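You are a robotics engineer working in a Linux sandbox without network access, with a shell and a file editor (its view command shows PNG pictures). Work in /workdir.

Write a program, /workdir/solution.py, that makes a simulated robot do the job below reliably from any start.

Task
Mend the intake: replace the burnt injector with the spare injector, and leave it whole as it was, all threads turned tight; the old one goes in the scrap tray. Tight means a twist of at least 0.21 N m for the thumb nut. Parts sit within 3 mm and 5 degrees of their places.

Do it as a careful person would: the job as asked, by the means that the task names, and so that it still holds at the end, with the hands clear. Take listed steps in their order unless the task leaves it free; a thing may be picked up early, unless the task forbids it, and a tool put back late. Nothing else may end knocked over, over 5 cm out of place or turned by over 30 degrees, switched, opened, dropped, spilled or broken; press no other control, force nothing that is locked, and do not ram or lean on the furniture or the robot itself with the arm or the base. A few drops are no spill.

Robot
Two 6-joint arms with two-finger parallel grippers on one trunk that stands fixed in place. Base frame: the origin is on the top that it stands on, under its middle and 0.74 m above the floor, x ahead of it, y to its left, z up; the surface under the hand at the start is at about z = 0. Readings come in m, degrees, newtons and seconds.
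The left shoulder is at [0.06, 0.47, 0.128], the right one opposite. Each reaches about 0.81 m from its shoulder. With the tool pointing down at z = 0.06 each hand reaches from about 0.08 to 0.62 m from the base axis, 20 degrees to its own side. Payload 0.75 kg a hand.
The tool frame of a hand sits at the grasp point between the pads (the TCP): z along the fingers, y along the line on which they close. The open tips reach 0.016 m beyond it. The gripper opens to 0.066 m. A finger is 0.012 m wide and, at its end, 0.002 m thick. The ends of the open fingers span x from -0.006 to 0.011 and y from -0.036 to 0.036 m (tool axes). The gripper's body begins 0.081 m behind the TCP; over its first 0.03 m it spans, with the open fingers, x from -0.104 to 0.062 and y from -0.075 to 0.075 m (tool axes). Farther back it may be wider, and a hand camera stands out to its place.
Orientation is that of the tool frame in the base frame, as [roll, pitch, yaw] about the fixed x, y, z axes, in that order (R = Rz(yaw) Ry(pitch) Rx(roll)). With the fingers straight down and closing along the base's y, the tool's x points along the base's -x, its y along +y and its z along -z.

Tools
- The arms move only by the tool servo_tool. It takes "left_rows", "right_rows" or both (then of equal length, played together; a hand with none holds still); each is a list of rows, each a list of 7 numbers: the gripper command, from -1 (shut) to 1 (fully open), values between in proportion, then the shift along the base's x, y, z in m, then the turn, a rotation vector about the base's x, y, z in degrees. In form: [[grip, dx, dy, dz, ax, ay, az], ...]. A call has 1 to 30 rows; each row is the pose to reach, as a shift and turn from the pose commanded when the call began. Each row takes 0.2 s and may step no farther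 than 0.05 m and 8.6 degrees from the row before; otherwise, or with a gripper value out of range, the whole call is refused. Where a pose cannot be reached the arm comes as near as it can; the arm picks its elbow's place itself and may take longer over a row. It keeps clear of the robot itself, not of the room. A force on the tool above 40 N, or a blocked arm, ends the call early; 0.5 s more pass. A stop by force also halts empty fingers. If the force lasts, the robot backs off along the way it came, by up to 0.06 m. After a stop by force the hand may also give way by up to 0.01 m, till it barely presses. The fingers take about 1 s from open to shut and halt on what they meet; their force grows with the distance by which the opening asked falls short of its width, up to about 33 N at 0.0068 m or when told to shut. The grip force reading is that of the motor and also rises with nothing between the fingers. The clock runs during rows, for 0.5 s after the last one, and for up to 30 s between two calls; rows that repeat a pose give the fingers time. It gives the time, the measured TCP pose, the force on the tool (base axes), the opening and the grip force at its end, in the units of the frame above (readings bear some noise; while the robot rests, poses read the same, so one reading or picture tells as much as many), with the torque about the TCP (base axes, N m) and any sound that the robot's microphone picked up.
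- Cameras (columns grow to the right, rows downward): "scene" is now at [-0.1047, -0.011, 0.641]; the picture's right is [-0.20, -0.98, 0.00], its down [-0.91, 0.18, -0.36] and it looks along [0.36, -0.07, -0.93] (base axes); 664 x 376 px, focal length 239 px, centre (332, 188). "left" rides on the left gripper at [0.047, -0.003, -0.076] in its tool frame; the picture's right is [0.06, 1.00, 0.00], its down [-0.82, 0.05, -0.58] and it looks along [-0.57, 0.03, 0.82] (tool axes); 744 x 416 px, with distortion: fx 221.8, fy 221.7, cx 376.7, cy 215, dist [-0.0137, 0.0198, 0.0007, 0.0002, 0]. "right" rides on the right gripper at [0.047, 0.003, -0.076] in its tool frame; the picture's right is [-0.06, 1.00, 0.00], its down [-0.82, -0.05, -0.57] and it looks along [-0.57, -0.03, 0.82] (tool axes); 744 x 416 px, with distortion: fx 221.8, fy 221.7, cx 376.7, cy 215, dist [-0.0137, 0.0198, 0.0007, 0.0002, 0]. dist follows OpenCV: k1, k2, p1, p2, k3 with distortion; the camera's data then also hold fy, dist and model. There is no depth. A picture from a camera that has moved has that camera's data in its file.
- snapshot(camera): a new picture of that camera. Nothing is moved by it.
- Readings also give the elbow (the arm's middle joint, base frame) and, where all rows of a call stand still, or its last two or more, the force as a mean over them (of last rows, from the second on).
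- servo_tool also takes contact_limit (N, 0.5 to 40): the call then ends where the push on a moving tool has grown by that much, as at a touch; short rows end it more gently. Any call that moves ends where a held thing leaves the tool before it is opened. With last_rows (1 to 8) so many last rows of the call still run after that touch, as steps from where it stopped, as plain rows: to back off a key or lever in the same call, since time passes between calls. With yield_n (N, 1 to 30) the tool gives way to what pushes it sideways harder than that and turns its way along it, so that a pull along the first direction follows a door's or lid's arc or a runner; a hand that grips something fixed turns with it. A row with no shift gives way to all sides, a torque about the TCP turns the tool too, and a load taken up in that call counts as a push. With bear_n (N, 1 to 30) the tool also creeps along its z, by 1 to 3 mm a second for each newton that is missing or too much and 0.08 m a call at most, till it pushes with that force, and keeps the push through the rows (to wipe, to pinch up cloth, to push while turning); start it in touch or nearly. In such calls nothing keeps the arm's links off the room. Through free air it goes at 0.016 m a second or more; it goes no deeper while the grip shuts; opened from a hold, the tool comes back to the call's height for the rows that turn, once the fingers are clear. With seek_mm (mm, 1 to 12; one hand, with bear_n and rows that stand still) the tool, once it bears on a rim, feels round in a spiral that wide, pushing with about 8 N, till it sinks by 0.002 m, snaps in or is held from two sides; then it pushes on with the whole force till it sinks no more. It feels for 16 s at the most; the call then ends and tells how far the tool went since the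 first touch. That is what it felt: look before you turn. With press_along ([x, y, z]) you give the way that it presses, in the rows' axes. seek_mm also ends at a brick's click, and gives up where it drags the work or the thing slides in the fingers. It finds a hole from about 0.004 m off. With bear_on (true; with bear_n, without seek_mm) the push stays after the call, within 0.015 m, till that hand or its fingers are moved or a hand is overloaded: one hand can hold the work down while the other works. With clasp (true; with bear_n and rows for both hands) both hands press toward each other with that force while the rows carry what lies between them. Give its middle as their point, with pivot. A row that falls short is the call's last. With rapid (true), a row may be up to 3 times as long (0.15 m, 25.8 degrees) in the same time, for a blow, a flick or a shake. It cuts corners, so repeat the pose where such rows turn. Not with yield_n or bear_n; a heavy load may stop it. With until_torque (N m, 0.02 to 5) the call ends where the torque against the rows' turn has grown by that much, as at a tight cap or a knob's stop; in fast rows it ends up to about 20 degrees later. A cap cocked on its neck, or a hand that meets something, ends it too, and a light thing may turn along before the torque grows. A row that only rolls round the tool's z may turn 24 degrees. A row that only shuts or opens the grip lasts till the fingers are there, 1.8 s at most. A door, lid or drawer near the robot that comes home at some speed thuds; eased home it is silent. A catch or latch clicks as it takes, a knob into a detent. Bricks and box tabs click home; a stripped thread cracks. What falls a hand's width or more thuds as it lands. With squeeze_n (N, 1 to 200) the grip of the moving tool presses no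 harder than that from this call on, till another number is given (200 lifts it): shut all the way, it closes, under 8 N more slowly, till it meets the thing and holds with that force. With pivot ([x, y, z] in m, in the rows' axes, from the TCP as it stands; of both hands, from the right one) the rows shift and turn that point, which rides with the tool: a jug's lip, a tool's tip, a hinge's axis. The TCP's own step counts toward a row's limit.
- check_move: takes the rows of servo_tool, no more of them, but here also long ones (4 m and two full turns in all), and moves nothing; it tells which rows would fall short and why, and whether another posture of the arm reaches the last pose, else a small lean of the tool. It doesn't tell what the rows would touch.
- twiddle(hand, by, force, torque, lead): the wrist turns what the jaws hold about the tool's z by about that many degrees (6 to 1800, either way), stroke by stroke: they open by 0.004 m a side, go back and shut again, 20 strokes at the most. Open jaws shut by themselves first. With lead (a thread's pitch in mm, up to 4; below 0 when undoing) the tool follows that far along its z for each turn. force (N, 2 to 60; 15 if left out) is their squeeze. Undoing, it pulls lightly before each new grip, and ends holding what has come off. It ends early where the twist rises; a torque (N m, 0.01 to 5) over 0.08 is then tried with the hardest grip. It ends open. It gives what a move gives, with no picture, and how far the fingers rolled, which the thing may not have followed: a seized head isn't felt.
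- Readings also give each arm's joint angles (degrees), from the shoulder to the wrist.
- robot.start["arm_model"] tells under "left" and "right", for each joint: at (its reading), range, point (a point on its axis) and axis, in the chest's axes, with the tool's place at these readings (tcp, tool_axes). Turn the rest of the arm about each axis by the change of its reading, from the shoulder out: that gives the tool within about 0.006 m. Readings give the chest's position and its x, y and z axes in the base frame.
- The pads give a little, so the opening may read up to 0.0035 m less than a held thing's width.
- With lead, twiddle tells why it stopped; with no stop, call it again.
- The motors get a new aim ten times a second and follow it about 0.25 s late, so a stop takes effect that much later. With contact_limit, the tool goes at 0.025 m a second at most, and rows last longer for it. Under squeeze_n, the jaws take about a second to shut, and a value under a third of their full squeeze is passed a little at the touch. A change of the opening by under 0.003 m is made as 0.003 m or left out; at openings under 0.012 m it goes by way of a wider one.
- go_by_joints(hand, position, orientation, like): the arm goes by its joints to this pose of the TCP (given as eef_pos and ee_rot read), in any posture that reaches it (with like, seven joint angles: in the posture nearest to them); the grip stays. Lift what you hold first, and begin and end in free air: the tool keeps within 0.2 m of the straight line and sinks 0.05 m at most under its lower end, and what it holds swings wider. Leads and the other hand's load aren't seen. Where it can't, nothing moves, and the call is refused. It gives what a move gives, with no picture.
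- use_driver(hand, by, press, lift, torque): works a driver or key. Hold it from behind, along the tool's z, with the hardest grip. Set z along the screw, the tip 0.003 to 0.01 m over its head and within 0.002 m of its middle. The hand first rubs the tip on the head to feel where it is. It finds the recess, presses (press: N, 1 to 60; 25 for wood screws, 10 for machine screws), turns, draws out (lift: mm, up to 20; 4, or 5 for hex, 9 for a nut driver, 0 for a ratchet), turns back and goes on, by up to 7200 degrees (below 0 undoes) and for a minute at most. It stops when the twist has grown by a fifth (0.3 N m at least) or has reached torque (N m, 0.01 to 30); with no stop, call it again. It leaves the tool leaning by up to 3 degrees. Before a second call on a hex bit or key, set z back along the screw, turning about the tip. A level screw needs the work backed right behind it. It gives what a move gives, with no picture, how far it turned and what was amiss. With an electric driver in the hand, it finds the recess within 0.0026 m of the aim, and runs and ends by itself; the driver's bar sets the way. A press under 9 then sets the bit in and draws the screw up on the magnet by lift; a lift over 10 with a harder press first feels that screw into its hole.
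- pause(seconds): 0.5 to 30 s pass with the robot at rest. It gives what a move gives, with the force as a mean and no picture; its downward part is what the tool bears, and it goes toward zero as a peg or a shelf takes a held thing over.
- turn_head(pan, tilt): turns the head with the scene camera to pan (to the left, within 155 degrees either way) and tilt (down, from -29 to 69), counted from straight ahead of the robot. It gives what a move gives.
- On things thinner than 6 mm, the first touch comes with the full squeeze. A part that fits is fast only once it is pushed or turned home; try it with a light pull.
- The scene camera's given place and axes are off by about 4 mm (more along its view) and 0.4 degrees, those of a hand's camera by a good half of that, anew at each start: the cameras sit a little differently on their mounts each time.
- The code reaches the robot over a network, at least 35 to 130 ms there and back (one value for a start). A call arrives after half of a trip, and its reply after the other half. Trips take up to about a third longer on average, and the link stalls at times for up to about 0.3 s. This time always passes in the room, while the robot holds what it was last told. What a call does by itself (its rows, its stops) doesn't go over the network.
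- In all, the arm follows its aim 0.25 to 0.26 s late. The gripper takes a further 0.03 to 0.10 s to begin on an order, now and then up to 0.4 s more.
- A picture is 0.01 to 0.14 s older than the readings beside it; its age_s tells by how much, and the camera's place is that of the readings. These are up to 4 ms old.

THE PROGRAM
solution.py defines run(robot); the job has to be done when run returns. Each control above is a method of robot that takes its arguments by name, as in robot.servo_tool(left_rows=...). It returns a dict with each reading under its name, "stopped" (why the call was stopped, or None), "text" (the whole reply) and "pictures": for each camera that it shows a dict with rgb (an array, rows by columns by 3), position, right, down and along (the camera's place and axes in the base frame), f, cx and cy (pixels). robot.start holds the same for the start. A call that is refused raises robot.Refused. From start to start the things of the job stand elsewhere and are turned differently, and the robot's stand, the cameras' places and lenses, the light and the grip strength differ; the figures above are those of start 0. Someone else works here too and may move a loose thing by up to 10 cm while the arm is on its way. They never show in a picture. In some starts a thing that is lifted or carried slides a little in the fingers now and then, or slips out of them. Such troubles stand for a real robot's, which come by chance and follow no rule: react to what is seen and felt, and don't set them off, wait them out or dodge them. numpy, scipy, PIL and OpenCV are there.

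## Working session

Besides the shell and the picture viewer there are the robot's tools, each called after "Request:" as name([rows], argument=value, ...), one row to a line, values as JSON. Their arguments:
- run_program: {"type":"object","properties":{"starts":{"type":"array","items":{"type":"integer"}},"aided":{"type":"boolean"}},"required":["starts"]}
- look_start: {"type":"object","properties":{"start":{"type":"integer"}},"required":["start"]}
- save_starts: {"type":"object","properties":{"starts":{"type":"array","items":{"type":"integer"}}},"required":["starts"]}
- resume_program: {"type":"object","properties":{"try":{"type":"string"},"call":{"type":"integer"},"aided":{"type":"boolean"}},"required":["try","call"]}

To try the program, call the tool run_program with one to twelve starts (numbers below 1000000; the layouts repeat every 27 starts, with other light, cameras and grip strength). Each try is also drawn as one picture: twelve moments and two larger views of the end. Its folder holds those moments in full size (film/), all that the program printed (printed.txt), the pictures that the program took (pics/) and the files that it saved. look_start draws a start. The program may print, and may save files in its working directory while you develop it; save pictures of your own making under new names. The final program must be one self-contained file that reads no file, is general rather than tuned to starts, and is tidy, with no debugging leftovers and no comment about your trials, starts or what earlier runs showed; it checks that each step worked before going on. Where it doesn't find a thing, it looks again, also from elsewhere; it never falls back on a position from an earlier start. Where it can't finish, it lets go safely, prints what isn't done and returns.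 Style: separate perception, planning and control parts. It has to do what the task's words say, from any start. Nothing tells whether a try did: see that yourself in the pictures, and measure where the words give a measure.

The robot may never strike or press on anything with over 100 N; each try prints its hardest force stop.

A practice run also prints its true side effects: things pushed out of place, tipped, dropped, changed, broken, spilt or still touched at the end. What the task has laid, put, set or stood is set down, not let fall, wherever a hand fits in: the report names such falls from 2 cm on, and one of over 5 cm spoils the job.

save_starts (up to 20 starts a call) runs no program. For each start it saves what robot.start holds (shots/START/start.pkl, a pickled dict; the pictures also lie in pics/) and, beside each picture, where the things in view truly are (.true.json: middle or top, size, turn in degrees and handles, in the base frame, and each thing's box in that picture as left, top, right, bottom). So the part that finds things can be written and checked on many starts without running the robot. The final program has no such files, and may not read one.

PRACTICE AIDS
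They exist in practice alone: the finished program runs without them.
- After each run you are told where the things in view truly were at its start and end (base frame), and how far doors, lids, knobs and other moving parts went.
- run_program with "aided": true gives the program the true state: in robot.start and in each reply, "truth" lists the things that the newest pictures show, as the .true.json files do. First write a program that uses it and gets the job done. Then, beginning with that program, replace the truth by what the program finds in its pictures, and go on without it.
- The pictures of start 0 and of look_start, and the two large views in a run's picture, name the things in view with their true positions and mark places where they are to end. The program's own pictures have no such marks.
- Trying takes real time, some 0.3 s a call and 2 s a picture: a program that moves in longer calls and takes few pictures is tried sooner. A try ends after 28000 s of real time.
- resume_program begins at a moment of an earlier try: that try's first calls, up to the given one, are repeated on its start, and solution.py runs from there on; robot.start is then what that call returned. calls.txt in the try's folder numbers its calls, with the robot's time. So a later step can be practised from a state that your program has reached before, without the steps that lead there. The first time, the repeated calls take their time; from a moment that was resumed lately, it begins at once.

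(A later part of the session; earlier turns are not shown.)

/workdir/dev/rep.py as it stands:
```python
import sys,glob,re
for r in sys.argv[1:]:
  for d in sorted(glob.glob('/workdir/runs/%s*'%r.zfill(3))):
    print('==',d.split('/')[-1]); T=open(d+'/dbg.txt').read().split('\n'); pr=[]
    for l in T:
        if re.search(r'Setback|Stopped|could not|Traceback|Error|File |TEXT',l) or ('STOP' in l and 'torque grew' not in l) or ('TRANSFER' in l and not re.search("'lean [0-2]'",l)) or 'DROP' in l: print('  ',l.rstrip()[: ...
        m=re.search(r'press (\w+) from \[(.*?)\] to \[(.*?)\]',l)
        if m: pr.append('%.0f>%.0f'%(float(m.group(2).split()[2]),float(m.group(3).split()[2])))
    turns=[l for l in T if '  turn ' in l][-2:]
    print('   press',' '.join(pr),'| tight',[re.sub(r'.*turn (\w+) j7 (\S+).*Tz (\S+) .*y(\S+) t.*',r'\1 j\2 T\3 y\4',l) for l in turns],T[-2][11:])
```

Request:
run_program(starts=[54,55,56,57,59,61,62,63,64,65,69,71], aided=true)

```text
start 54: the program ran to its end; ended at 728 s after 428 calls; force stops 0; side effects: none; picture: runs/027_start54/film.png
truly, at the start (base frame, m): spare injector middle [0.078, 0.173, 0.034], turned 44.0 degrees; fuel cap middle [0.12, 0.045, 0.133], turned -90.0 degrees; thumb nut middle [0.12, 0.014, 0.143], turned -90.0 degrees; burnt injector middle [0.113, 0.05, 0.1], turned -90.0 degrees; intake scrap top [0.122, -0.172, 0.004], turned -54.0 degrees; injector change leaflet middle [0.347, 0.034, 0.133], turned -90.0 degrees; scrap tray middle [0.122, -0.172, 0.023], turned -54.0 degrees
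truly, at the end (base frame, m): spare injector middle [0.113, 0.05, 0.1], turned -90.0 degrees; fuel cap middle [0.12, 0.045, 0.133], turned -90.0 degrees; thumb nut middle [0.12, 0.014, 0.143], turned -36.0 degrees; burnt injector middle [0.115, -0.171, 0.038], turned -83.0 degrees; intake scrap top [0.122, -0.172, 0.004], turned -54.0 degrees
[87] Setback while trying to set the thumb nut aside: the part slipped out of the fingers.
[122] DROP fuel cap carry 1 travel row 11/22
[125] Setback while trying to set the fuel cap aside: the part slipped out of the fingers.
[425] The intake is mended.

start 55: the program ran to its end; ended at 624 s after 379 calls; force stops 0; side effects: none; picture: runs/027_start55/film.png
truly, at the start (base frame, m): spare injector middle [0.192, 0.141, 0.034], turned 30.0 degrees; fuel cap middle [0.12, 0.045, 0.133], turned -90.0 degrees; thumb nut middle [0.12, 0.014, 0.143], turned -90.0 degrees; burnt injector middle [0.113, 0.05, 0.1], turned -90.0 degrees; intake scrap top [0.219, -0.203, 0.004], turned -96.0 degrees; injector change leaflet middle [0.383, 0.138, 0.133], turned -75.0 degrees; scrap tray middle [0.219, -0.203, 0.023], turned -96.0 degrees
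truly, at the end (base frame, m): spare injector middle [0.113, 0.05, 0.1], turned -90.0 degrees; fuel cap middle [0.12, 0.044, 0.133], turned -90.0 degrees; thumb nut middle [0.12, 0.014, 0.143], turned 94.0 degrees; burnt injector middle [0.212, -0.2, 0.038], turned -126.0 degrees; intake scrap top [0.219, -0.203, 0.004], turned -96.0 degrees
[210] DROP thumb nut carry 2 lift row 7/8
[213] Setback while trying to fit the thumb nut: the part slipped out of the fingers.
[232] Setback while trying to fit the thumb nut: the part won't go down.
[376] The intake is mended.

start 56: the program ran to its end; ended at 551 s after 330 calls; force stops 0; side effects: none; picture: runs/027_start56/film.png
truly, at the start (base frame, m): spare injector middle [0.061, 0.229, 0.034], turned -28.0 degrees; fuel cap middle [0.12, -0.055, 0.133], turned -90.0 degrees; thumb nut middle [0.12, -0.086, 0.143], turned -90.0 degrees; burnt injector middle [0.113, -0.05, 0.1], turned -90.0 degrees; intake scrap top [0.024, -0.244, 0.004], turned -51.0 degrees; injector change leaflet middle [0.385, -0.115, 0.133], turned -96.0 degrees
truly, at the end (base frame, m): spare injector middle [0.113, -0.05, 0.1], turned -90.0 degrees; fuel cap middle [0.12, -0.056, 0.133], turned -90.0 degrees; thumb nut middle [0.12, -0.086, 0.143], turned -92.0 degrees; burnt injector middle [0.017, -0.245, 0.038], turned -81.0 degrees; intake scrap top [0.024, -0.244, 0.004], turned -51.0 degrees
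[114] DROP fuel cap carry 1 over row 0/3
[117] Setback while trying to set the fuel cap aside: the part slipped out of the fingers.
[327] The intake is mended.

start 57: the program ran to its end; ended at 684 s after 426 calls; force stops 0; side effects: none; picture: runs/027_start57/film.png
truly, at the start (base frame, m): spare injector middle [0.534, -0.063, 0.034], turned 57.0 degrees; fuel cap middle [0.38, 0.055, 0.133], turned 90.0 degrees; thumb nut middle [0.38, 0.086, 0.143], turned 90.0 degrees; burnt injector middle [0.387, 0.05, 0.1], turned 90.0 degrees; intake scrap top [0.391, 0.319, 0.004], turned 98.0 degrees; injector change leaflet middle [0.177, -0.042, 0.133], turned 90.0 degrees; scrap tray middle [0.391, 0.319, 0.023], turned 98.0 degrees
truly, at the end (base frame, m): spare injector middle [0.387, 0.05, 0.1], turned 90.0 degrees; fuel cap middle [0.38, 0.055, 0.133], turned 90.0 degrees; thumb nut middle [0.38, 0.086, 0.143], turned -27.0 degrees; burnt injector middle [0.399, 0.324, 0.038], turned 128.0 degrees; intake scrap top [0.391, 0.319, 0.004], turned 98.0 degrees; scrap tray middle [0.391, 0.319, 0.023], turned 98.0 degrees
[108] DROP thumb nut carry 1 travel row 8/14
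[111] Setback while trying to set the thumb nut aside: the part slipped out of the fingers.
[423] The intake is mended.

start 59: the program ran to its end; ended at 589 s after 382 calls; force stops 0; side effects: none; picture: runs/027_start59/film.png
truly, at the start (base frame, m): spare injector middle [0.346, -0.319, 0.034], turned 100.0 degrees; fuel cap middle [0.38, -0.145, 0.133], turned 90.0 degrees; thumb nut middle [0.38, -0.114, 0.143], turned 90.0 degrees; burnt injector middle [0.387, -0.15, 0.1], turned 90.0 degrees; intake scrap top [0.404, 0.162, 0.004], turned 101.0 degrees; injector change leaflet middle [0.194, -0.148, 0.133], turned 87.0 degrees; scrap tray middle [0.404, 0.162, 0.023], turned 101.0 degrees
truly, at the end (base frame, m): spare injector middle [0.387, -0.15, 0.1], turned 90.0 degrees; fuel cap middle [0.38, -0.144, 0.133], turned 90.0 degrees; thumb nut middle [0.38, -0.114, 0.143], turned 110.0 degrees; burnt injector middle [0.41, 0.163, 0.038], turned 100.0 degrees; intake scrap top [0.404, 0.162, 0.004], turned 101.0 degrees; injector change leaflet middle [0.194, -0.148, 0.133], turned 87.0 degrees
[223] DROP fuel cap carry 2 travel row 6/12
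[226] Setback while trying to fit the fuel cap: the part slipped out of the fingers.
[379] The intake is mended.

start 61: the program ran to its end; ended at 567 s after 366 calls; force stops 0; side effects: none; picture: runs/027_start61/film.png
truly, at the start (base frame, m): spare injector middle [0.136, 0.142, 0.034], turned -102.0 degrees; fuel cap middle [0.12, 0.045, 0.133], turned -90.0 degrees; thumb nut middle [0.12, 0.014, 0.143], turned -90.0 degrees; burnt injector middle [0.113, 0.05, 0.1], turned -90.0 degrees; intake scrap top [0.103, -0.255, 0.004], turned -58.0 degrees; injector change leaflet middle [0.342, -0.073, 0.133], turned -97.0 degrees; scrap tray middle [0.103, -0.255, 0.023], turned -58.0 degrees
truly, at the end (base frame, m): spare injector middle [0.113, 0.05, 0.1], turned -90.0 degrees; fuel cap middle [0.12, 0.044, 0.133], turned -90.0 degrees; thumb nut middle [0.12, 0.014, 0.143], turned -167.0 degrees; burnt injector middle [0.097, -0.255, 0.038], turned -88.0 degrees; intake scrap top [0.103, -0.255, 0.004], turned -58.0 degrees
[86] DROP thumb nut carry 1 lift row 5/7
[89] Setback while trying to undo the thumb nut: the part slipped out of the fingers.
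[104] Setback while trying to undo the thumb nut: stopped in row 7 (left hand): the held thing left the tool; the co
[363] The intake is mended.

start 62: the program ran to its end; ended at 601 s after 370 calls; force stops 0; side effects: none; picture: runs/027_start62/film.png
truly, at the start (base frame, m): spare injector middle [0.072, 0.079, 0.034], turned 47.0 degrees; fuel cap middle [0.12, -0.005, 0.133], turned -90.0 degrees; thumb nut middle [0.12, -0.036, 0.143], turned -90.0 degrees; burnt injector middle [0.113, 0.0, 0.1], turned -90.0 degrees; intake scrap top [0.063, -0.166, 0.004], turned -79.0 degrees; injector change leaflet middle [0.324, 0.051, 0.133], turned -77.0 degrees; scrap tray middle [0.063, -0.166, 0.023], turned -79.0 degrees
truly, at the end (base frame, m): spare injector middle [0.113, 0.0, 0.1], turned -90.0 degrees; fuel cap middle [0.12, -0.005, 0.133], turned -90.0 degrees; thumb nut middle [0.12, -0.036, 0.143], turned 148.0 degrees; burnt injector middle [0.055, -0.169, 0.038], turned -79.0 degrees; intake scrap top [0.063, -0.166, 0.004], turned -79.0 degrees
[82] DROP thumb nut carry 1 lift row 4/7
[85] Setback while trying to undo the thumb nut: the part slipped out of the fingers.
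[99] Setback while trying to undo the thumb nut: stopped in row 7 (right hand): the held thing left the tool; the c
[367] The intake is mended.

start 63: the program ran to its end; ended at 530 s after 330 calls; force stops 0; side effects: none; picture: runs/027_start63/film.png
truly, at the start (base frame, m): spare injector middle [0.148, 0.172, 0.034], turned 131.0 degrees; fuel cap middle [0.12, 0.045, 0.133], turned -90.0 degrees; thumb nut middle [0.12, 0.014, 0.143], turned -90.0 degrees; burnt injector middle [0.113, 0.05, 0.1], turned -90.0 degrees; intake scrap top [0.169, -0.175, 0.004], turned -87.0 degrees; injector change leaflet middle [0.403, 0.099, 0.133], turned -96.0 degrees; scrap tray middle [0.169, -0.175, 0.023], turned -87.0 degrees
truly, at the end (base frame, m): spare injector middle [0.113, 0.05, 0.1], turned -90.0 degrees; fuel cap middle [0.12, 0.045, 0.133], turned -90.0 degrees; thumb nut middle [0.12, 0.014, 0.143], turned -85.0 degrees; burnt injector middle [0.163, -0.17, 0.038], turned -116.0 degrees; intake scrap top [0.169, -0.175, 0.004], turned -87.0 degrees
[107] DROP fuel cap carry 1 lift row 4/8
[110] Setback while trying to set the fuel cap aside: the part slipped out of the fingers.
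[327] The intake is mended.

start 64: the program ran to its end; ended at 469 s after 310 calls; force stops 0; side effects: none; picture: runs/027_start64/film.png
truly, at the start (base frame, m): spare injector middle [0.188, 0.04, 0.034], turned -87.0 degrees; fuel cap middle [0.03, 0.105, 0.133], turned 90.0 degrees; thumb nut middle [0.03, 0.136, 0.143], turned 90.0 degrees; burnt injector middle [0.037, 0.1, 0.1], turned 90.0 degrees; intake scrap top [0.118, 0.255, 0.004], turned 87.0 degrees; scrap tray middle [0.118, 0.255, 0.023], turned 87.0 degrees
truly, at the end (base frame, m): spare injector middle [0.037, 0.1, 0.1], turned 89.0 degrees; fuel cap middle [0.03, 0.105, 0.133], turned 90.0 degrees; thumb nut middle [0.03, 0.136, 0.143], turned 102.0 degrees; burnt injector middle [0.123, 0.259, 0.038], turned 117.0 degrees; intake scrap top [0.118, 0.255, 0.004], turned 87.0 degrees; scrap tray middle [0.118, 0.255, 0.023], turned 87.0 degrees
[103] DROP fuel cap carry 1 travel row 6/12
[106] Setback while trying to set the fuel cap aside: the part slipped out of the fingers.
[169] Setback while trying to fit the fuel cap: the fuel cap isn't where it was.
[307] The intake is mended.

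start 65: the program ran to its end; ended at 599 s after 391 calls; force stops 0; side effects: none; picture: runs/027_start65/film.png
truly, at the start (base frame, m): spare injector middle [0.241, 0.185, 0.034], turned -39.0 degrees; fuel cap middle [0.12, 0.045, 0.133], turned -90.0 degrees; thumb nut middle [0.12, 0.014, 0.143], turned -90.0 degrees; burnt injector middle [0.113, 0.05, 0.1], turned -90.0 degrees; intake scrap top [0.062, -0.206, 0.004], turned -103.0 degrees; injector change leaflet middle [0.294, -0.067, 0.133], turned -88.0 degrees; scrap tray middle [0.062, -0.206, 0.023], turned -103.0 degrees
truly, at the end (base frame, m): spare injector middle [0.113, 0.05, 0.1], turned -90.0 degrees; fuel cap middle [0.12, 0.044, 0.133], turned -89.0 degrees; thumb nut middle [0.12, 0.014, 0.143], turned 48.0 degrees; burnt injector middle [0.055, -0.209, 0.038], turned -73.0 degrees; intake scrap top [0.062, -0.205, 0.004], turned -103.0 degrees
[110] DROP fuel cap carry 1 travel row 10/19
[113] Setback while trying to set the fuel cap aside: the part slipped out of the fingers.
[251] Setback while trying to fit the thumb nut: the part slipped out of the fingers.
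[388] The intake is mended.

start 69: the program ran to its end; ended at 642 s after 407 calls; force stops 0; side effects: none; picture: runs/027_start69/film.png
truly, at the start (base frame, m): spare injector middle [0.156, 0.313, 0.034], turned -17.0 degrees; fuel cap middle [0.12, 0.045, 0.133], turned -90.0 degrees; thumb nut middle [0.12, 0.014, 0.143], turned -90.0 degrees; burnt injector middle [0.113, 0.05, 0.1], turned -90.0 degrees; intake scrap top [0.118, -0.26, 0.004], turned -116.0 degrees; injector change leaflet middle [0.416, 0.034, 0.133], turned -87.0 degrees; scrap tray middle [0.118, -0.26, 0.023], turned -116.0 degrees
truly, at the end (base frame, m): spare injector middle [0.113, 0.05, 0.1], turned -89.0 degrees; fuel cap middle [0.12, 0.045, 0.133], turned -92.0 degrees; thumb nut middle [0.12, 0.014, 0.143], turned -58.0 degrees; burnt injector middle [0.11, -0.26, 0.038], turned -85.0 degrees; intake scrap top [0.118, -0.26, 0.004], turned -116.0 degrees
[214] DROP thumb nut carry 2 travel row 7/9
[217] Setback while trying to fit the thumb nut: the part slipped out of the fingers.
[222] Setback while trying to fit the thumb nut: no hand can take the thumb nut.
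[229] Setback while trying to fit the thumb nut: no hand can take the thumb nut.
[404] The intake is mended.

start 71: the program ran to its end; ended at 546 s after 340 calls; force stops 0; side effects: none; picture: runs/027_start71/film.png
truly, at the start (base frame, m): spare injector middle [0.201, 0.042, 0.034], turned -152.0 degrees; fuel cap middle [0.12, 0.045, 0.133], turned -90.0 degrees; thumb nut middle [0.12, 0.014, 0.143], turned -90.0 degrees; burnt injector middle [0.113, 0.05, 0.1], turned -90.0 degrees; intake scrap top [0.114, -0.141, 0.004], turned -80.0 degrees; injector change leaflet middle [0.385, -0.055, 0.133], turned -97.0 degrees; scrap tray middle [0.114, -0.141, 0.023], turned -80.0 degrees
truly, at the end (base frame, m): spare injector middle [0.113, 0.05, 0.1], turned -90.0 degrees; fuel cap middle [0.12, 0.044, 0.133], turned -89.0 degrees; thumb nut middle [0.12, 0.014, 0.143], turned -62.0 degrees; burnt injector middle [0.106, -0.14, 0.038], turned -81.0 degrees; intake scrap top [0.114, -0.14, 0.004], turned -80.0 degrees
[195] DROP fuel cap carry 2 lift row 7/8
[198] Setback while trying to fit the fuel cap: the part slipped out of the fingers.
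[337] The intake is mended.
```

```bash
cd /workdir/dev; python3 rep.py 27
```

```text
== 027_start54
   [ 85  155]   STOP stopped in row 1 (left hand): the held thing left the tool; the commanded pose is now the
   [ 87  158] Setback while trying to set the thumb nut aside: the part slipped out of the fingers.
   [122  210] DROP fuel cap carry 1 travel row 11/22
   [125  223] Setback while trying to set the fuel cap aside: the part slipped out of the fingers.
   [192  349] TRANSFER fuel cap ('left', 'lean 11', 'yaw -88', 0.0086, 0.013, 3.0) 3.4s
   [205  371] SPOT [220. 320.  26.] y135.0 t155.0 lean 14 STOPOVER  3.2s
   [219  393] TRANSFER fuel cap ('left', 'lean 51', 'yaw -141', 0.0086, 0.013, 3.0) 3.1s
   [233  419] SPOT [300.  400.   31.7] y-45.0 t45.0 lean 60 STOPOVER TUMBLE 2.8s
   [255  455] TRANSFER fuel cap ('left', 'lean 20', 'yaw 30', 0.0086, 0.013, 3.0) 3.0s
   [268  478] SPOT [420.  440.    5.5] y180.0 t30.0 lean 47 STOPOVER TUMBLE 3.3s
   press 4>-1 5>1 27>-0 5>-4 5>-8 4>2 22>-1 12>-0 | tight ['True j-99 T-0.17 y-24.0', 'True j-32 T-0.18 y-36.0'] cpu 158 s, looks 82
== 027_start55
   [210  339] DROP thumb nut carry 2 lift row 7/8
   [213  348] Setback while trying to fit the thumb nut: the part slipped out of the fingers.
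   [214  348] TRANSFER thumb nut ('right', 'lean 30', 'yaw 46', 0.015, 0.013, 3.0) 3.1s
   [227  378] SPOT [ 380.  -320.    21.5] y0.0 t105.0 lean 45 STOPOVER TUMBLE 1.4s
   [232  388] Setback while trying to fit the thumb nut: the part won't go down.
   [232  388] SPOT [ 100.  -160.    30.8] y-90.0 t180.0 lean 28 STOPOVER  2.4s
   [246  409] TRANSFER thumb nut ('right', 'lean 45', 'yaw -0', 0.028, 0.013, 0.0) 1.6s
   [255  423] SPOT [ 380.  -320.    21.5] y180.0 t105.0 lean 30 STOPOVER TUMBLE 1.3s
   [269  442] TRANSFER thumb nut ('right', 'lean 43', 'yaw -91', 0.028, 0.013, 0.0) 1.0s
   press 4>-1 5>-0 5>2 27>-0 22>-0 5>1 5>-4 10>-2 | tight ['True j-112 T-0.24 y95.0', 'True j-19 T-0.21 y94.0'] cpu 114 s, looks 76
== 027_start56
   [114  208] DROP fuel cap carry 1 over row 0/3
   [117  216] Setback while trying to set the fuel cap aside: the part slipped out of the fingers.
   press 4>2 4>1 25>22 28>0 24>0 10>-0 | tight ['True j132 T-0.26 y-89.0', 'True j41 T-0.07 y-92.0'] cpu 106 s, looks 63
== 027_start57
   [108  201] DROP thumb nut carry 1 travel row 8/14
   [111  212] Setback while trying to set the thumb nut aside: the part slipped out of the fingers.
   [164  296] TRANSFER spare injector ('right', 'lean 30', 'yaw 28', 0.0116, 0.013, 3.0) 0.5s
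   [240  397] TRANSFER thumb nut ('left', 'lean 30', 'yaw 26', 0.015, 0.013, 3.0) 2.9s
   [253  421] SPOT [420.  480.   21.5] y0.0 t105.0 lean 45 STOPOVER TUMBLE 1.0s
   [265  438] TRANSFER thumb nut ('left', 'lean 48', 'yaw -85', 0.028, 0.013, 0.0) 0.9s
   [290  477]   TEXT ['heard: thud']
   press 3>1 5>2 28>22 28>0 22>-0 5>1 12>-7 7>6 9>-1 | tight ['False j-59 T0.55 y-27.0', 'True j-1 T-0.37 y-27.0'] cpu 120 s, looks 78
== 027_start59
   [121  197] TRANSFER burnt injector ('right', 'lean 30', 'yaw 30', 0.0116, 0.013, 3.0) 2.5s
   [133  218] SPOT [380.   0.   0.] y180.0 t0.0 lean 30 STOPOVER  0.6s
   [223  348] DROP fuel cap carry 2 travel row 6/12
   [226  357] Setback while trying to fit the fuel cap: the part slipped out of the fingers.
   press 5>-0 6>0 3>2 6>2 26>0 23>0 10>0 | tight ['True j105 T-0.35 y111.0', 'True j11 T-0.11 y110.0'] cpu 109 s, looks 70
== 027_start61
   [ 86  149] DROP thumb nut carry 1 lift row 5/7
   [ 89  157] Setback while trying to undo the thumb nut: the part slipped out of the fingers.
   [102  183]   STOP stopped in row 7 (left hand): the held thing left the tool; the commanded pose is now the
   [104  186] Setback while trying to undo the thumb nut: stopped in row 7 (left hand): the held thing left the tool; the commanded pose is now the measu
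   press 5>1 5>-0 4>1 28>0 22>-0 10>4 12>-0 | tight ['True j-101 T-0.31 y-166.0', 'True j-11 T0.01 y-167.0'] cpu 98 s, looks 67
== 027_start62
   [ 82  162] DROP thumb nut carry 1 lift row 4/7
   [ 85  170] Setback while trying to undo the thumb nut: the part slipped out of the fingers.
   [ 97  196]   STOP stopped in row 7 (right hand): the held thing left the tool; the commanded pose is now the
   [ 99  199] Setback while trying to undo the thumb nut: stopped in row 7 (right hand): the held thing left the tool; the commanded pose is now the meas
   press 5>1 4>0 5>3 28>0 24>12 23>-0 10>5 10>-1 | tight ['True j137 T-0.27 y148.0', 'True j14 T-0.01 y148.0'] cpu 103 s, looks 69
== 027_start63
   [107  185] DROP fuel cap carry 1 lift row 4/8
   [110  194] Setback while trying to set the fuel cap aside: the part slipped out of the fingers.
   press 5>0 4>0 5>1 25>-0 22>-0 9>-1 | tight ['True j-115 T-0.27 y-84.0', 'True j-22 T0.02 y-85.0'] cpu 94 s, looks 62
== 027_start64
   [103  168] DROP fuel cap carry 1 travel row 6/12
   [106  178] Setback while trying to set the fuel cap aside: the part slipped out of the fingers.
   [164  254] TRANSFER fuel cap ('left', 'lean 15', 'yaw -32', 0.022, 0.013, 2.0) 2.9s
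   [169  266] Setback while trying to fit the fuel cap: the fuel cap isn't where it was.
   press 5>-0 4>0 26>0 23>-0 9>-1 | tight ['True j-98 T-0.21 y113.0', 'True j-34 T-0.22 y102.0'] cpu 90 s, looks 57
== 027_start65
   [110  189] DROP fuel cap carry 1 travel row 10/19
   [113  202] Setback while trying to set the fuel cap aside: the part slipped out of the fingers.
   [143  253] TRANSFER spare injector ('left', 'lean 15', 'yaw 113', 0.0116, 0.013, 3.0) 1.1s
   [180  299] TRANSFER fuel cap ('left', 'lean 15', 'yaw 31', 0.0086, 0.013, 3.0) 3.6s
   [190  317] SPOT [220. 240.   0.] y90.0 t0.0 lean 15 STOPOVER  2.5s
   [249  387]   STOP stopped in row 1 (left hand): the held thing left the tool; the commanded pose is now the
   [251  390] Setback while trying to fit the thumb nut: the part slipped out of the fingers.
   [252  390] TRANSFER thumb nut ('left', 'lean 17', 'yaw -93', 0.015, 0.013, 3.0) 3.3s
   [268  414] SPOT [220.  240.    7.3] y90.0 t73.0 lean 17 STOPOVER  1.1s
   [279  428] TRANSFER thumb nut ('left', 'lean 43', 'yaw 2', 0.028, 0.013, 0.0) 1.0s
   press 4>-2 6>2 27>2 6>-0 22>0 5>1 10>0 | tight ['True j-135 T-0.28 y48.0', 'True j-11 T-0.22 y48.0'] cpu 118 s, looks 72
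== 027_start69
   [214  327] DROP thumb nut carry 2 travel row 7/9
   [217  336] Setback while trying to fit the thumb nut: the part slipped out of the fingers.
   [222  351] TRANSFER thumb nut None 2.2s
   [222  351] Setback while trying to fit the thumb nut: no hand can take the thumb nut.
   [229  378] TRANSFER thumb nut None 2.3s
   [229  378] Setback while trying to fit the thumb nut: no hand can take the thumb nut.
   [236  402] TRANSFER thumb nut ('right', 'lean 30', 'yaw 86', 0.015, 0.013, 3.0) 3.3s
   [248  424] SPOT [ 260.  -280.     7.3] y45.0 t73.0 lean 17 STOPOVER  1.7s
   [261  441] TRANSFER thumb nut ('right', 'lean 43', 'yaw -46', 0.028, 0.013, 0.0) 0.9s
   press 5>-0 5>-0 5>1 26>1 23>-0 5>-2 12>5 11>4 10>6 12>5 10>6 11>0 | tight ['True j-116 T-0.26 y-57.0', 'True j-21 T-0.28 y-58.0'] cpu 132 s, looks 80
== 027_start71
   [195  322] DROP fuel cap carry 2 lift row 7/8
   [198  330] Setback while trying to fit the fuel cap: the part slipped out of the fingers.
   press 5>-2 5>1 5>2 27>-0 22>-0 9>-1 | tight ['True j103 T-0.23 y-61.0', 'True j10 T-0.02 y-62.0'] cpu 94 s, looks 62
```

```bash
cd /workdir/runs; awk -F'[][ ]+' '$2>=214 && $2<=310' 027_start69/dbg.txt | cut -c1-200 | grep -v "look#\|settle"; echo; awk -F'[][ ]+' '$2>=84 && $2<=125' 027_start61/dbg.txt | cut -c1-200 | grep -v "look#\|settle"
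```

```text
[214  327] SPOT [120.7  19.7 134.7] y179.8 t0.0 lean 0   0.0s
[214  327] DROP thumb nut carry 2 travel row 7/9
[217  336] Setback while trying to fit the thumb nut: the part slipped out of the fingers.
[218  336]   track thumb nut True [318.4 -99.3   7.1] y-170.4 t73.0 0.66/66 TRUE [313. -87.  14.] y0.0 t90
[218  336]   find#44 thumb nut 0.68 [318.4 -99.3   7.1] y-170.4 t73.0 0.00/0 0.00/0 0.44/65 0.00/0 0.68/69 0.47/46 0.30/81 0.00/0 0.66/66 TRUE [313. -87.  14.] y0.0 t90
[222  351]   track thumb nut True [312.5 -96.6   7.2] y179.1 t73.0 0.58/83 0.66/119 TRUE [313. -87.  14.] y0.0 t90
[222  351]   find#45 thumb nut 0.59 [312.5 -96.6   7.2] y179.1 t73.0 0.00/0 0.00/0 0.32/69 0.00/0 0.59/80 0.34/94 0.22/98 0.00/0 0.58/83 0.66/119 TRUE [313. -87.  14.] y0.0 t90
[222  351] TRANSFER thumb nut None 2.2s
[222  351] Setback while trying to fit the thumb nut: no hand can take the thumb nut.
[224  358]   track thumb nut True [304.2 -66.7   7.1] y38.4 t73.0 0.38/85 0.38/85 TRUE [313. -87.  14.] y0.0 t90
[224  358]   find#46 thumb nut 0.41 [304.2 -66.7   7.1] y38.4 t73.0 0.00/0 0.00/0 0.33/69 0.00/0 0.41/94 0.36/85 0.27/95 0.00/0 0.38/85 0.38/85 TRUE [313. -87.  14.] y0.0 t90
[226  364]   track thumb nut True [311.1 -98.4  13.5] y176.4 t89.0 0.55/100 0.70/81 TRUE [313. -87.  14.] y0.0 t90
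[226  364]   find#47 thumb nut 0.52 [311.1 -98.4  13.5] y176.4 t89.0 0.00/0 0.00/0 0.27/71 0.00/0 0.52/96 0.33/98 0.28/105 0.00/0 0.55/100 0.70/81 TRUE [313. -87.  14.] y0.0 t90
[229  378]   track thumb nut True [ 312.4 -101.4    9. ] y179.3 t82.7 0.59/96 0.71/98 TRUE [313. -87.  14.] y0.0 t90
[229  378]   find#48 thumb nut 0.57 [ 312.4 -101.4    9. ] y179.3 t82.7 0.00/0 0.00/0 0.30/72 0.00/0 0.58/95 0.34/96 0.22/104 0.00/0 0.59/96 0.71/98 TRUE [313. -87.  14.] y0.0 t90
[229  378] TRANSFER thumb nut None 2.3s
[229  378] Setback while trying to fit the thumb nut: no hand can take the thumb nut.
[231  384]   track thumb nut True [ 312.1 -100.7    7.1] y178.3 t73.0 0.57/96 0.64/98 TRUE [313. -87.  14.] y0.0 t90
[231  384]   find#49 thumb nut 0.52 [ 312.1 -100.7    7.1] y178.3 t73.0 0.00/0 0.00/0 0.29/74 0.00/0 0.53/95 0.33/94 0.23/107 0.00/0 0.57/96 0.64/98 TRUE [313. -87.  14.] y0.0 t90
[234  395]   find#50 thumb nut 0.0 [ 312.1 -100.7    7.1] y178.3 t73.0 0.00/0 0.00/0 0.26/70 0.00/0 0.37/95 0.40/79 0.22/99 0.00/0 TRUE [313. -87.  14.] y0.0 t90
[236  402]   track thumb nut True [311.2 -98.1  13.1] y175.8 t87.5 0.58/96 0.71/84 TRUE [313. -87.  14.] y0.0 t90
[236  402]   find#51 thumb nut 0.56 [311.2 -98.1  13.1] y175.8 t87.5 0.00/0 0.00/0 0.30/74 0.00/0 0.56/95 0.34/92 0.30/104 0.00/0 0.58/96 0.71/84 TRUE [313. -87.  14.] y0.0 t90
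[236  402] TRANSFER thumb nut ('right', 'lean 30', 'yaw 86', 0.015, 0.013, 3.0) 3.3s
[239  415]   track thumb nut True [313.3 -97.6  13.1] y178.9 t88.7 0.52/122 0.53/122 TRUE [313. -87.  14.] y0.0 t90
[242  417]   track thumb nut True [313.8 -97.4  12.5] y-179.2 t88.0 0.51/125 0.51/126 TRUE [313. -87.  14.] y0.0 t90
[245  420]   track thumb nut True [313.8 -97.9  12.3] y-179.4 t87.0 0.49/128 0.49/129 TRUE [313. -87.  14.] y0.0 t90
[247  422]   shut True 15.1 32.5 [308.8 -87.6  22.3]
[248  424] SPOT [ 260.  -280.     7.3] y45.0 t73.0 lean 17 STOPOVER  1.7s
[250  431]   inhand True 0.39/92 0.46/92 [-2.1 -0.   1.2] [ 0.3 -3.   0. ] [ 261.9 -281.3   28.8] y45.1 t69.7 TRUE [ 273. -295.   35.] y-148.0 t76
[252  433]   inhand True 0.45/92 0.45/92 [-0.1 -0.   0.1] [ 0.  -0.1  0. ] [ 259.4 -281.5   10.2] y45.2 t73.1 TRUE [ 271. -295.   16.] y-144.0 t79
[257  437]   press True from [ 0.4 -0.2  5.4] to [-0.1  1.9 -1.6] F [-7.7 -2.5 21.6]
[261  441]   track thumb nut True [ 260.4 -277.7    6.2] y44.6 t73.0 0.54/131 0.60/136 TRUE [ 271. -292.   12.] y-151.0 t74
[261  441] TRANSFER thumb nut ('right', 'lean 43', 'yaw -46', 0.028, 0.013, 0.0) 0.9s
[264  446]   track thumb nut True [ 258.3 -277.2    6.7] y-136.3 t73.0 0.80/92 TRUE [ 271. -292.   12.] y-151.0 t74
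[267  449]   track thumb nut True [ 258.4 -277.3    7.5] y-135.4 t73.0 0.81/99 TRUE [ 271. -292.   12.] y-151.0 t74
[270  451]   track thumb nut True [ 258.9 -277.5    7.3] y-135.3 t73.0 0.73/100 TRUE [ 271. -292.   12.] y-151.0 t74
[271  453]   shut True 26.2 32.8 [ 281.  -300.8   20. ]
[272  455] SPOT [120.7  19.7 134.7] y-0.2 t0.0 lean 30   0.9s
[274  462]   inhand True 0.61/99 0.63/94 [ 0.2  0.2 -1. ] [-0.  3. -0.] [117.4  15.8 156. ] y-0.1 t3.6 TRUE [117.  12. 170.] y-45.0 t2
[276  464]   inhand True 0.62/98 0.62/95 [ 0.1 -0.  -0.1] [ 0.1  0.2 -0.1] [120.5  18.2 141.5] y0.1 t0.9 TRUE [120.  13. 156.] y-45.0 t1
[283  471]   press True from [-0.8  0.6 11.7] to [0.6 0.9 4.6] F [-0.2 -2.4 10.2]
[285  472]   inhand True 0.59/98 0.57/97 [ 0.8  0.  -0.7] [ 0.   2.1 -0.1] [121.3  18.2 143.8] y-0.1 t2.2 TRUE [121.  14. 158.] y-45.0 t1
[290  477]   press True from [-0.3  0.3 10.8] to [0.1 0.8 4.4] F [-1.1 -2.6 10.1]
[292  478]   inhand True 0.60/102 0.63/95 [ 1.2 -0.1 -1.4] [-1.1  2.4 -1.6] [120.9  17.8 143.9] y1.8 t2.3 TRUE [120.  14. 158.] y-45.0 t1
[296  482]   press True from [ 0.4 -0.4 10.1] to [0.5 1.9 6.2] F [-0.4 -0.5  6.9]
[298  483]   inhand True 0.63/102 0.64/97 [0.  0.  0.1] [ 0.1  0.2 -0. ] [121.   19.6 145.2] y-0.4 t0.3 TRUE [120.  15. 159.] y-47.0 t2
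[303  488]   press True from [-0.6 -0.2 11.7] to [0.4 0.6 4.9] F [ 1.  -3.4 10.5]
[305  489]   inhand True 0.65/98 0.65/101 [ 0.8 -0.  -0.8] [ 0.   2.5 -0.1] [119.8  18.3 143.4] y-0.2 t2.6 TRUE [119.  14. 157.] y-47.0 t1
[309  493]   press True from [0.3 0.1 9.7] to [1.  1.5 5.6] F [-0.3  0.   7.1]

[ 85  148]   turn False j7 159 rise 6.2 F [0.5 0.2 6.8] Tz -0.08 TRUE [120.  14. 150.] y-14.0 t1
[ 86  149]   free True
[ 86  149] DROP thumb nut carry 1 lift row 5/7
[ 89  157] Setback while trying to undo the thumb nut: the part slipped out of the fingers.
[ 90  157]   track thumb nut True [120.8  15.4 133.9] y5.9 t0.0 0.82/68 TRUE [120.  14. 149.] y-9.0 t0
[ 90  157]   find#12 thumb nut 0.81 [120.8  15.4 133.9] y5.9 t0.0 0.81/68 0.24/40 0.00/0 0.00/0 0.00/0 0.00/0 0.82/68 TRUE [120.  14. 149.] y-9.0 t0
[ 90  157] STROKES Strokes(hand='left', tight_end=np.int64(-160), loose_end=np.int64(160))
[ 94  171]   track thumb nut True [121.5  15.4 133.8] y5.9 t0.0 0.69/68 TRUE [120.  14. 149.] y-9.0 t0
[ 96  173]   track thumb nut True [121.2  15.2 134.1] y5.9 t0.0 0.73/73 TRUE [120.  14. 149.] y-9.0 t0
[ 98  176]   track thumb nut True [121.3  15.5 134.2] y5.9 t0.0 0.82/78 TRUE [120.  14. 149.] y-9.0 t0
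[100  178]   shut True 26.6 32.8 [121.6  15.2 168. ]
[102  183]   STOP stopped in row 7 (left hand): the held thing left the tool; the commanded pose is now the 
[104  186] Setback while trying to undo the thumb nut: stopped in row 7 (left hand): the held thing left the tool; the commanded pose is now the measured one.
[105  186]   track thumb nut True [121.1  15.2 133.8] y28.7 t0.0 0.87/54 TRUE [120.  14. 149.] y-69.0 t0
[105  186]   find#16 thumb nut 0.88 [121.1  15.2 133.8] y28.7 t0.0 0.88/56 0.22/39 0.87/54 TRUE [120.  14. 149.] y-69.0 t0
[105  186] STROKES Strokes(hand='left', tight_end=np.int64(-160), loose_end=np.int64(160))
[110  200]   track thumb nut True [121.4  15.6 133.3] y28.6 t0.0 0.73/72 TRUE [120.  14. 149.] y-69.0 t0
[113  203]   track thumb nut True [121.1  15.4 133.7] y28.6 t0.0 0.78/73 TRUE [120.  14. 149.] y-69.0 t0
[115  206]   track thumb nut True [121.3  15.7 133.7] y28.6 t0.0 0.81/78 TRUE [120.  14. 149.] y-69.0 t0
[118  209]   shut True 26.6 32.8 [121.7  15.4 166.8]
[120  214]   turn False j7 159 rise 6.5 F [ 1.5 -1.3  5.4] Tz -0.1 TRUE [120.  13. 150.] y-110.0 t1
[121  214]   free True
[122  217] SPOT [220. 240.   0.] y45.0 t0.0 lean 0   1.4s
[124  222]   inhand True 0.69/82 0.69/83 [-0.3  0.1 -0.7] [-0.   0.1 -0.1] [221.2 238.4  25.3] y45.1 t0.4 TRUE [220. 237.  40.] y-140.0 t1
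```

```bash
cd /workdir/runs; awk -F'[][ ]+' '$2>=236 && $2<=330' 027_start57/dbg.txt | cut -c1-200 | grep -v "look#\|settle"; echo; awk -F'[][ ]+' '$2>=213 && $2<=290' 027_start55/dbg.txt | cut -c1-200 | grep -v "look#\|settle"
```

```text
[239  397]   track fuel cap True [380.8  45.8 121.4] y-179.8 t0.0 0.62/125 0.65/131 TRUE [380.  55. 133.] y90.0 t1
[239  397]   track fuel cap True [380.8  45.7 121.4] y-179.8 t0.0 0.61/125 0.66/134 TRUE [380.  55. 133.] y90.0 t1
[240  397] TRANSFER thumb nut ('left', 'lean 30', 'yaw 26', 0.015, 0.013, 3.0) 2.9s
[243  410]   track thumb nut True [374.6 161.1  32.4] y115.8 t180.0 0.87/96 TRUE [373. 165.  16.] y19.0 t180
[247  414]   track thumb nut True [374.9 161.2  33.7] y115.8 t180.0 0.92/79 TRUE [373. 165.  16.] y19.0 t180
[250  417]   track thumb nut True [375.  161.5  34.1] y115.8 t180.0 0.95/50 TRUE [373. 165.  16.] y19.0 t180
[252  419]   shut True 14.9 32.4 [382.5 164.8  32.5]
[253  421] SPOT [420.  480.   21.5] y0.0 t105.0 lean 45 STOPOVER TUMBLE 1.0s
[255  428]   inhand True 0.82/40 0.86/41 [ 0.3  0.1 -1.6] [ 0.  -0.3  0.1] [422.6 481.6  41.2] y0.2 t105.6 TRUE [420. 468.  35.] y-115.0 t106
[257  430]   inhand True 0.86/40 0.86/40 [-0.   0.   0.2] [0.  0.2 0. ] [421.3 480.7  27.1] y-0.1 t105.3 TRUE [419. 468.  21.] y-115.0 t105
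[261  434]   press True from [ 0.9 -0.1  5.4] to [1.  0.2 0.7] F [0.  3.6 9.8]
[265  438]   track thumb nut True [421.9 430.6  10. ] y-175.2 t78.5 0.56/53 0.66/48 TRUE [417. 469.  14.] y-179.0 t90
[265  438]   find#50 thumb nut 0.57 [421.9 430.6  10. ] y-175.2 t78.5 0.00/0 0.00/0 0.16/107 0.10/68 0.58/47 0.44/128 0.13/133 0.22/65 0.56/53 0.66/48 TRUE [417. 469.  14.] y-179.0 t90
[265  438] TRANSFER thumb nut ('left', 'lean 48', 'yaw -85', 0.028, 0.013, 0.0) 0.9s
[268  445]   track thumb nut True [421.7 430.9  10.1] y-175.5 t78.4 0.50/66 0.53/76 TRUE [417. 469.  14.] y-179.0 t90
[270  448]   track thumb nut True [421.2 430.9  10.7] y-175.6 t79.5 0.54/48 0.55/51 TRUE [417. 469.  14.] y-179.0 t90
[273  452]   track thumb nut True [421.  430.4   9.9] y-176.2 t79.7 0.47/52 0.48/54 TRUE [417. 469.  14.] y-179.0 t90
[274  454]   shut True 26.7 32.6 [418.4 459.2  22.3]
[275  456] SPOT [381.2  81.9 134.5] y89.9 t0.0 lean 30   0.9s
[277  463]   inhand True 0.45/49 0.50/46 [-0.2  0.1  0.4] [ 0.  -0.1  0. ] [378.9  86.6 153. ] y89.9 t1.0 TRUE [379.  91. 187.] y165.0 t168
[279  465]   inhand True 0.53/49 0.54/48 [-0.2  0.   0.3] [0. 0. 0.] [382.1  82.2 145.2] y89.9 t0.1 TRUE [382.  86. 180.] y165.0 t169
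[288  475]   press False from [-0.1  0.4 11.5] to [ 0.2  0.9 -7.1] F [ 3.9 -5.8 -0.3]
[290  477]   TEXT ['heard: thud']
[292  478]   track thumb nut False [381.2  81.9 134.5] y89.9 t0.0 0.14/64 0.22/76 TRUE [386. 223.  16.] y-5.0 t1
[293  478]   track thumb nut True [388.6 219.3  -0.3] y-7.8 t0.0 0.85/73 TRUE [386. 223.  16.] y-5.0 t0
[293  478]   find#57 thumb nut 0.84 [388.6 219.3  -0.3] y-7.8 t0.0 0.04/74 0.10/75 0.85/72 0.00/0 0.50/64 0.43/57 0.39/98 0.00/0 0.85/73 TRUE [386. 223.  16.] y-5.0 t0
[296  487]   track thumb nut True [388.6 220.5  -0.1] y4.2 t0.0 0.67/71 TRUE [386. 223.  16.] y-5.0 t0
[296  487]   find#58 thumb nut 0.68 [388.6 220.5  -0.1] y4.2 t0.0 0.00/0 0.00/0 0.68/71 0.00/0 0.18/85 0.27/89 0.38/98 0.00/0 0.67/71 TRUE [386. 223.  16.] y-5.0 t0
[296  487] TRANSFER thumb nut ('left', 'lean 0', 'yaw -77', 0.028, 0.013, 0.0) 0.2s
[299  495]   track thumb nut True [388.9 220.5  -2.7] y-167.4 t5.1 0.56/65 0.75/70 TRUE [386. 223.  16.] y-5.0 t0
[302  498]   track thumb nut True [388.7 220.1  -2.1] y-167.6 t5.1 0.68/74 TRUE [386. 223.  16.] y-5.0 t0
[304  500]   track thumb nut True [389.  220.1  -0.6] y-167.9 t5.1 0.52/74 0.58/71 TRUE [386. 223.  16.] y-5.0 t0
[308  505]   shut True 26.4 33.4 [389.8 213.3  34.4]
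[309  507] SPOT [381.2  81.9 134.5] y179.9 t0.0 lean 0   0.0s
[311  510]   inhand True 0.67/78 0.78/74 [-0.8  0.  -1.4] [ 0.1 -4.1  3.9] [376.8  81.  158.8] y175.4 t3.9 TRUE [375.  86. 175.] y-18.0 t5
[313  512]   inhand True 0.75/74 0.75/73 [-0.1 -0.   0.1] [ 0.  -0.1 -0. ] [382.8  82.1 145.4] y-179.9 t0.4 TRUE [381.  86. 162.] y-13.0 t1
[318  517]   press True from [ 0.6 -0.4  7.3] to [ 1.1 -0.2  5.5] F [-3.   4.6 -4.4]
[320  518]   inhand True 0.75/75 0.77/74 [-0.2 -0.   0.1] [ 0.1 -0.3 -0. ] [381.3  81.9 143.5] y179.7 t0.5 TRUE [380.  86. 160.] y-13.0 t1
[325  523]   press True from [0.1 0.3 9.1] to [-0.  -0.  -1.3] F [ 1.6 -3.3 12.4]
[329  527]   track thumb nut True [381.6  82.1 132.4] y179.9 t0.0 0.72/69 TRUE [380.  86. 149.] y-13.0 t0
[329  527]   track thumb nut True [381.8  82.1 132.3] y-179.5 t0.0 0.73/68 TRUE [380.  86. 149.] y-13.0 t0
[329  527] STROKES Strokes(hand='left', tight_end=np.int64(-160), loose_end=np.int64(160))

[213  348] Setback while trying to fit the thumb nut: the part slipped out of the fingers.
[214  348]   track thumb nut True [276.8  11.1  31.9] y-9.7 t180.0 0.83/96 TRUE [271.  11.  16.] y60.0 t180
[214  348]   find#44 thumb nut 0.8 [276.8  11.1  31.9] y-9.7 t180.0 0.00/0 0.00/0 0.38/71 0.00/0 0.26/101 0.24/100 0.80/99 0.00/0 0.83/96 TRUE [271.  11.  16.] y60.0 t180
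[214  348] TRANSFER thumb nut ('right', 'lean 30', 'yaw 46', 0.015, 0.013, 3.0) 3.1s
[218  367]   track thumb nut True [275.3  10.8  31.9] y-43.6 t180.0 0.74/142 TRUE [271.  11.  16.] y60.0 t180
[223  372]   track thumb nut True [274.8   9.9  33. ] y-43.7 t180.0 0.69/144 TRUE [271.  11.  16.] y60.0 t180
[225  374]   track thumb nut True [274.4  10.   32.2] y-43.6 t180.0 0.58/141 0.59/144 TRUE [271.  11.  16.] y60.0 t180
[226  376]   shut True 14.6 33.3 [272.1   8.4  34.3]
[227  378] SPOT [ 380.  -320.    21.5] y0.0 t105.0 lean 45 STOPOVER TUMBLE 1.4s
[229  385]   inhand True 0.57/109 0.58/111 [ 0.9 -0.   0.4] [ 0.1 -1.8 -0. ] [ 378.3 -320.7   40.3] y0.6 t107.2 TRUE [ 377. -335.   37.] y133.0 t105
[231  386]   inhand True 0.57/109 0.58/111 [ 0.1  0.  -0.1] [ 0.1 -0.5 -0. ] [ 381.1 -318.5   24.7] y0.1 t105.7 TRUE [ 380. -333.   23.] y135.0 t103
[232  388] Setback while trying to fit the thumb nut: the part won't go down.
[232  388] SPOT [ 100.  -160.    30.8] y-90.0 t180.0 lean 28 STOPOVER  2.4s
[234  396]   inhand True 0.58/131 0.60/131 [ 0.3 -0.  -0.7] [ 0.  -0.8 -0. ] [ 100.6 -161.2   53.1] y-90.4 t179.0 TRUE [  97. -161.   35.] y14.0 t178
[236  398]   inhand True 0.57/131 0.58/131 [ 0.1 -0.1  0. ] [ 0.  -0.2 -0. ] [  98.  -162.7   33.6] y-89.8 t179.4 TRUE [  96. -160.   17.] y14.0 t177
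[242  405]   press True from [-0.5  0.6  4.7] to [0.3 1.3 0.6] F [-1.7 -1.3 15. ]
[246  409]   track thumb nut True [ 103.  -158.9   32.6] y-89.8 t180.0 0.72/142 TRUE [  99. -156.   16.] y19.0 t180
[246  409] TRANSFER thumb nut ('right', 'lean 45', 'yaw -0', 0.028, 0.013, 0.0) 1.6s
[249  414]   track thumb nut True [ 103.1 -158.9   31.7] y-90.1 t180.0 0.63/140 0.65/139 TRUE [  99. -156.   16.] y19.0 t180
[251  417]   track thumb nut True [ 103.6 -159.    30.8] y-90.1 t180.0 0.50/140 0.54/142 TRUE [  99. -156.   16.] y19.0 t180
[253  419]   track thumb nut True [ 103.8 -159.4   30.2] y-90.1 t180.0 0.40/137 0.42/139 TRUE [  99. -156.   16.] y19.0 t180
[254  421]   shut True 26.4 33.3 [  97.5 -157.5   16.8]
[255  423] SPOT [ 380.  -320.    21.5] y180.0 t105.0 lean 30 STOPOVER TUMBLE 1.3s
[257  431]   inhand True 0.45/106 0.43/107 [-0.   0.   0.3] [ 0.   0.2 -0. ] [ 380.1 -321.9   39.7] y-179.6 t105.2 TRUE [ 374. -305.   40.] y-38.0 t105
[259  433]   inhand True 0.43/101 0.51/106 [ 2.2 -0.  -4.6] [ 0.4 -7.1  0.4] [ 380.2 -321.8   31.2] y179.5 t112.2 TRUE [ 375. -304.   26.] y-38.0 t105
[265  438]   press True from [-0.3  0.1  4.6] to [ 1.2  0.8 -3.8] F [ 0.6 -2.7  9. ]
[269  442]   track thumb nut True [ 383.  -326.8    6.7] y179.2 t73.0 0.74/89 TRUE [ 378. -310.   12.] y47.0 t73
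[269  442]   find#58 thumb nut 0.72 [ 383.  -326.8    6.7] y179.2 t73.0 0.00/0 0.00/0 0.38/58 0.72/86 0.29/100 0.22/97 0.74/89 TRUE [ 378. -310.   12.] y47.0 t73
[269  442] TRANSFER thumb nut ('right', 'lean 43', 'yaw -91', 0.028, 0.013, 0.0) 1.0s
[272  451]   track thumb nut True [ 383.2 -325.6    4.8] y179.1 t73.0 0.67/64 TRUE [ 378. -310.   12.] y47.0 t73
[275  454]   track thumb nut True [ 383.3 -325.7    4.6] y179.5 t73.0 0.95/47 TRUE [ 378. -310.   12.] y47.0 t73
[277  455]   track thumb nut True [ 383.5 -326.1    4.6] y-179.6 t73.0 0.93/53 TRUE [ 378. -310.   12.] y47.0 t73
[279  458]   shut True 26.3 32.9 [ 382.7 -298.2   21.3]
[280  460] SPOT [125.1  13.6 134.3] y-149.8 t0.0 lean 30   0.8s
[282  465]   inhand True 0.74/50 0.77/48 [-0.3  0.1  0.5] [-0.  0.  0.] [124.3  12.6 156.2] y-149.5 t0.6 TRUE [119.  12. 173.] y105.0 t1
[284  468]   inhand True 0.76/51 0.77/49 [-0.1  0.1  0.2] [0.  0.1 0. ] [125.5  13.9 144.2] y-149.7 t0.3 TRUE [120.  13. 161.] y105.0 t0
[290  474]   press True from [0.3 0.2 9.9] to [ 0.4  0.4 -2.2] F [-0.4 -5.3  9.3]
```

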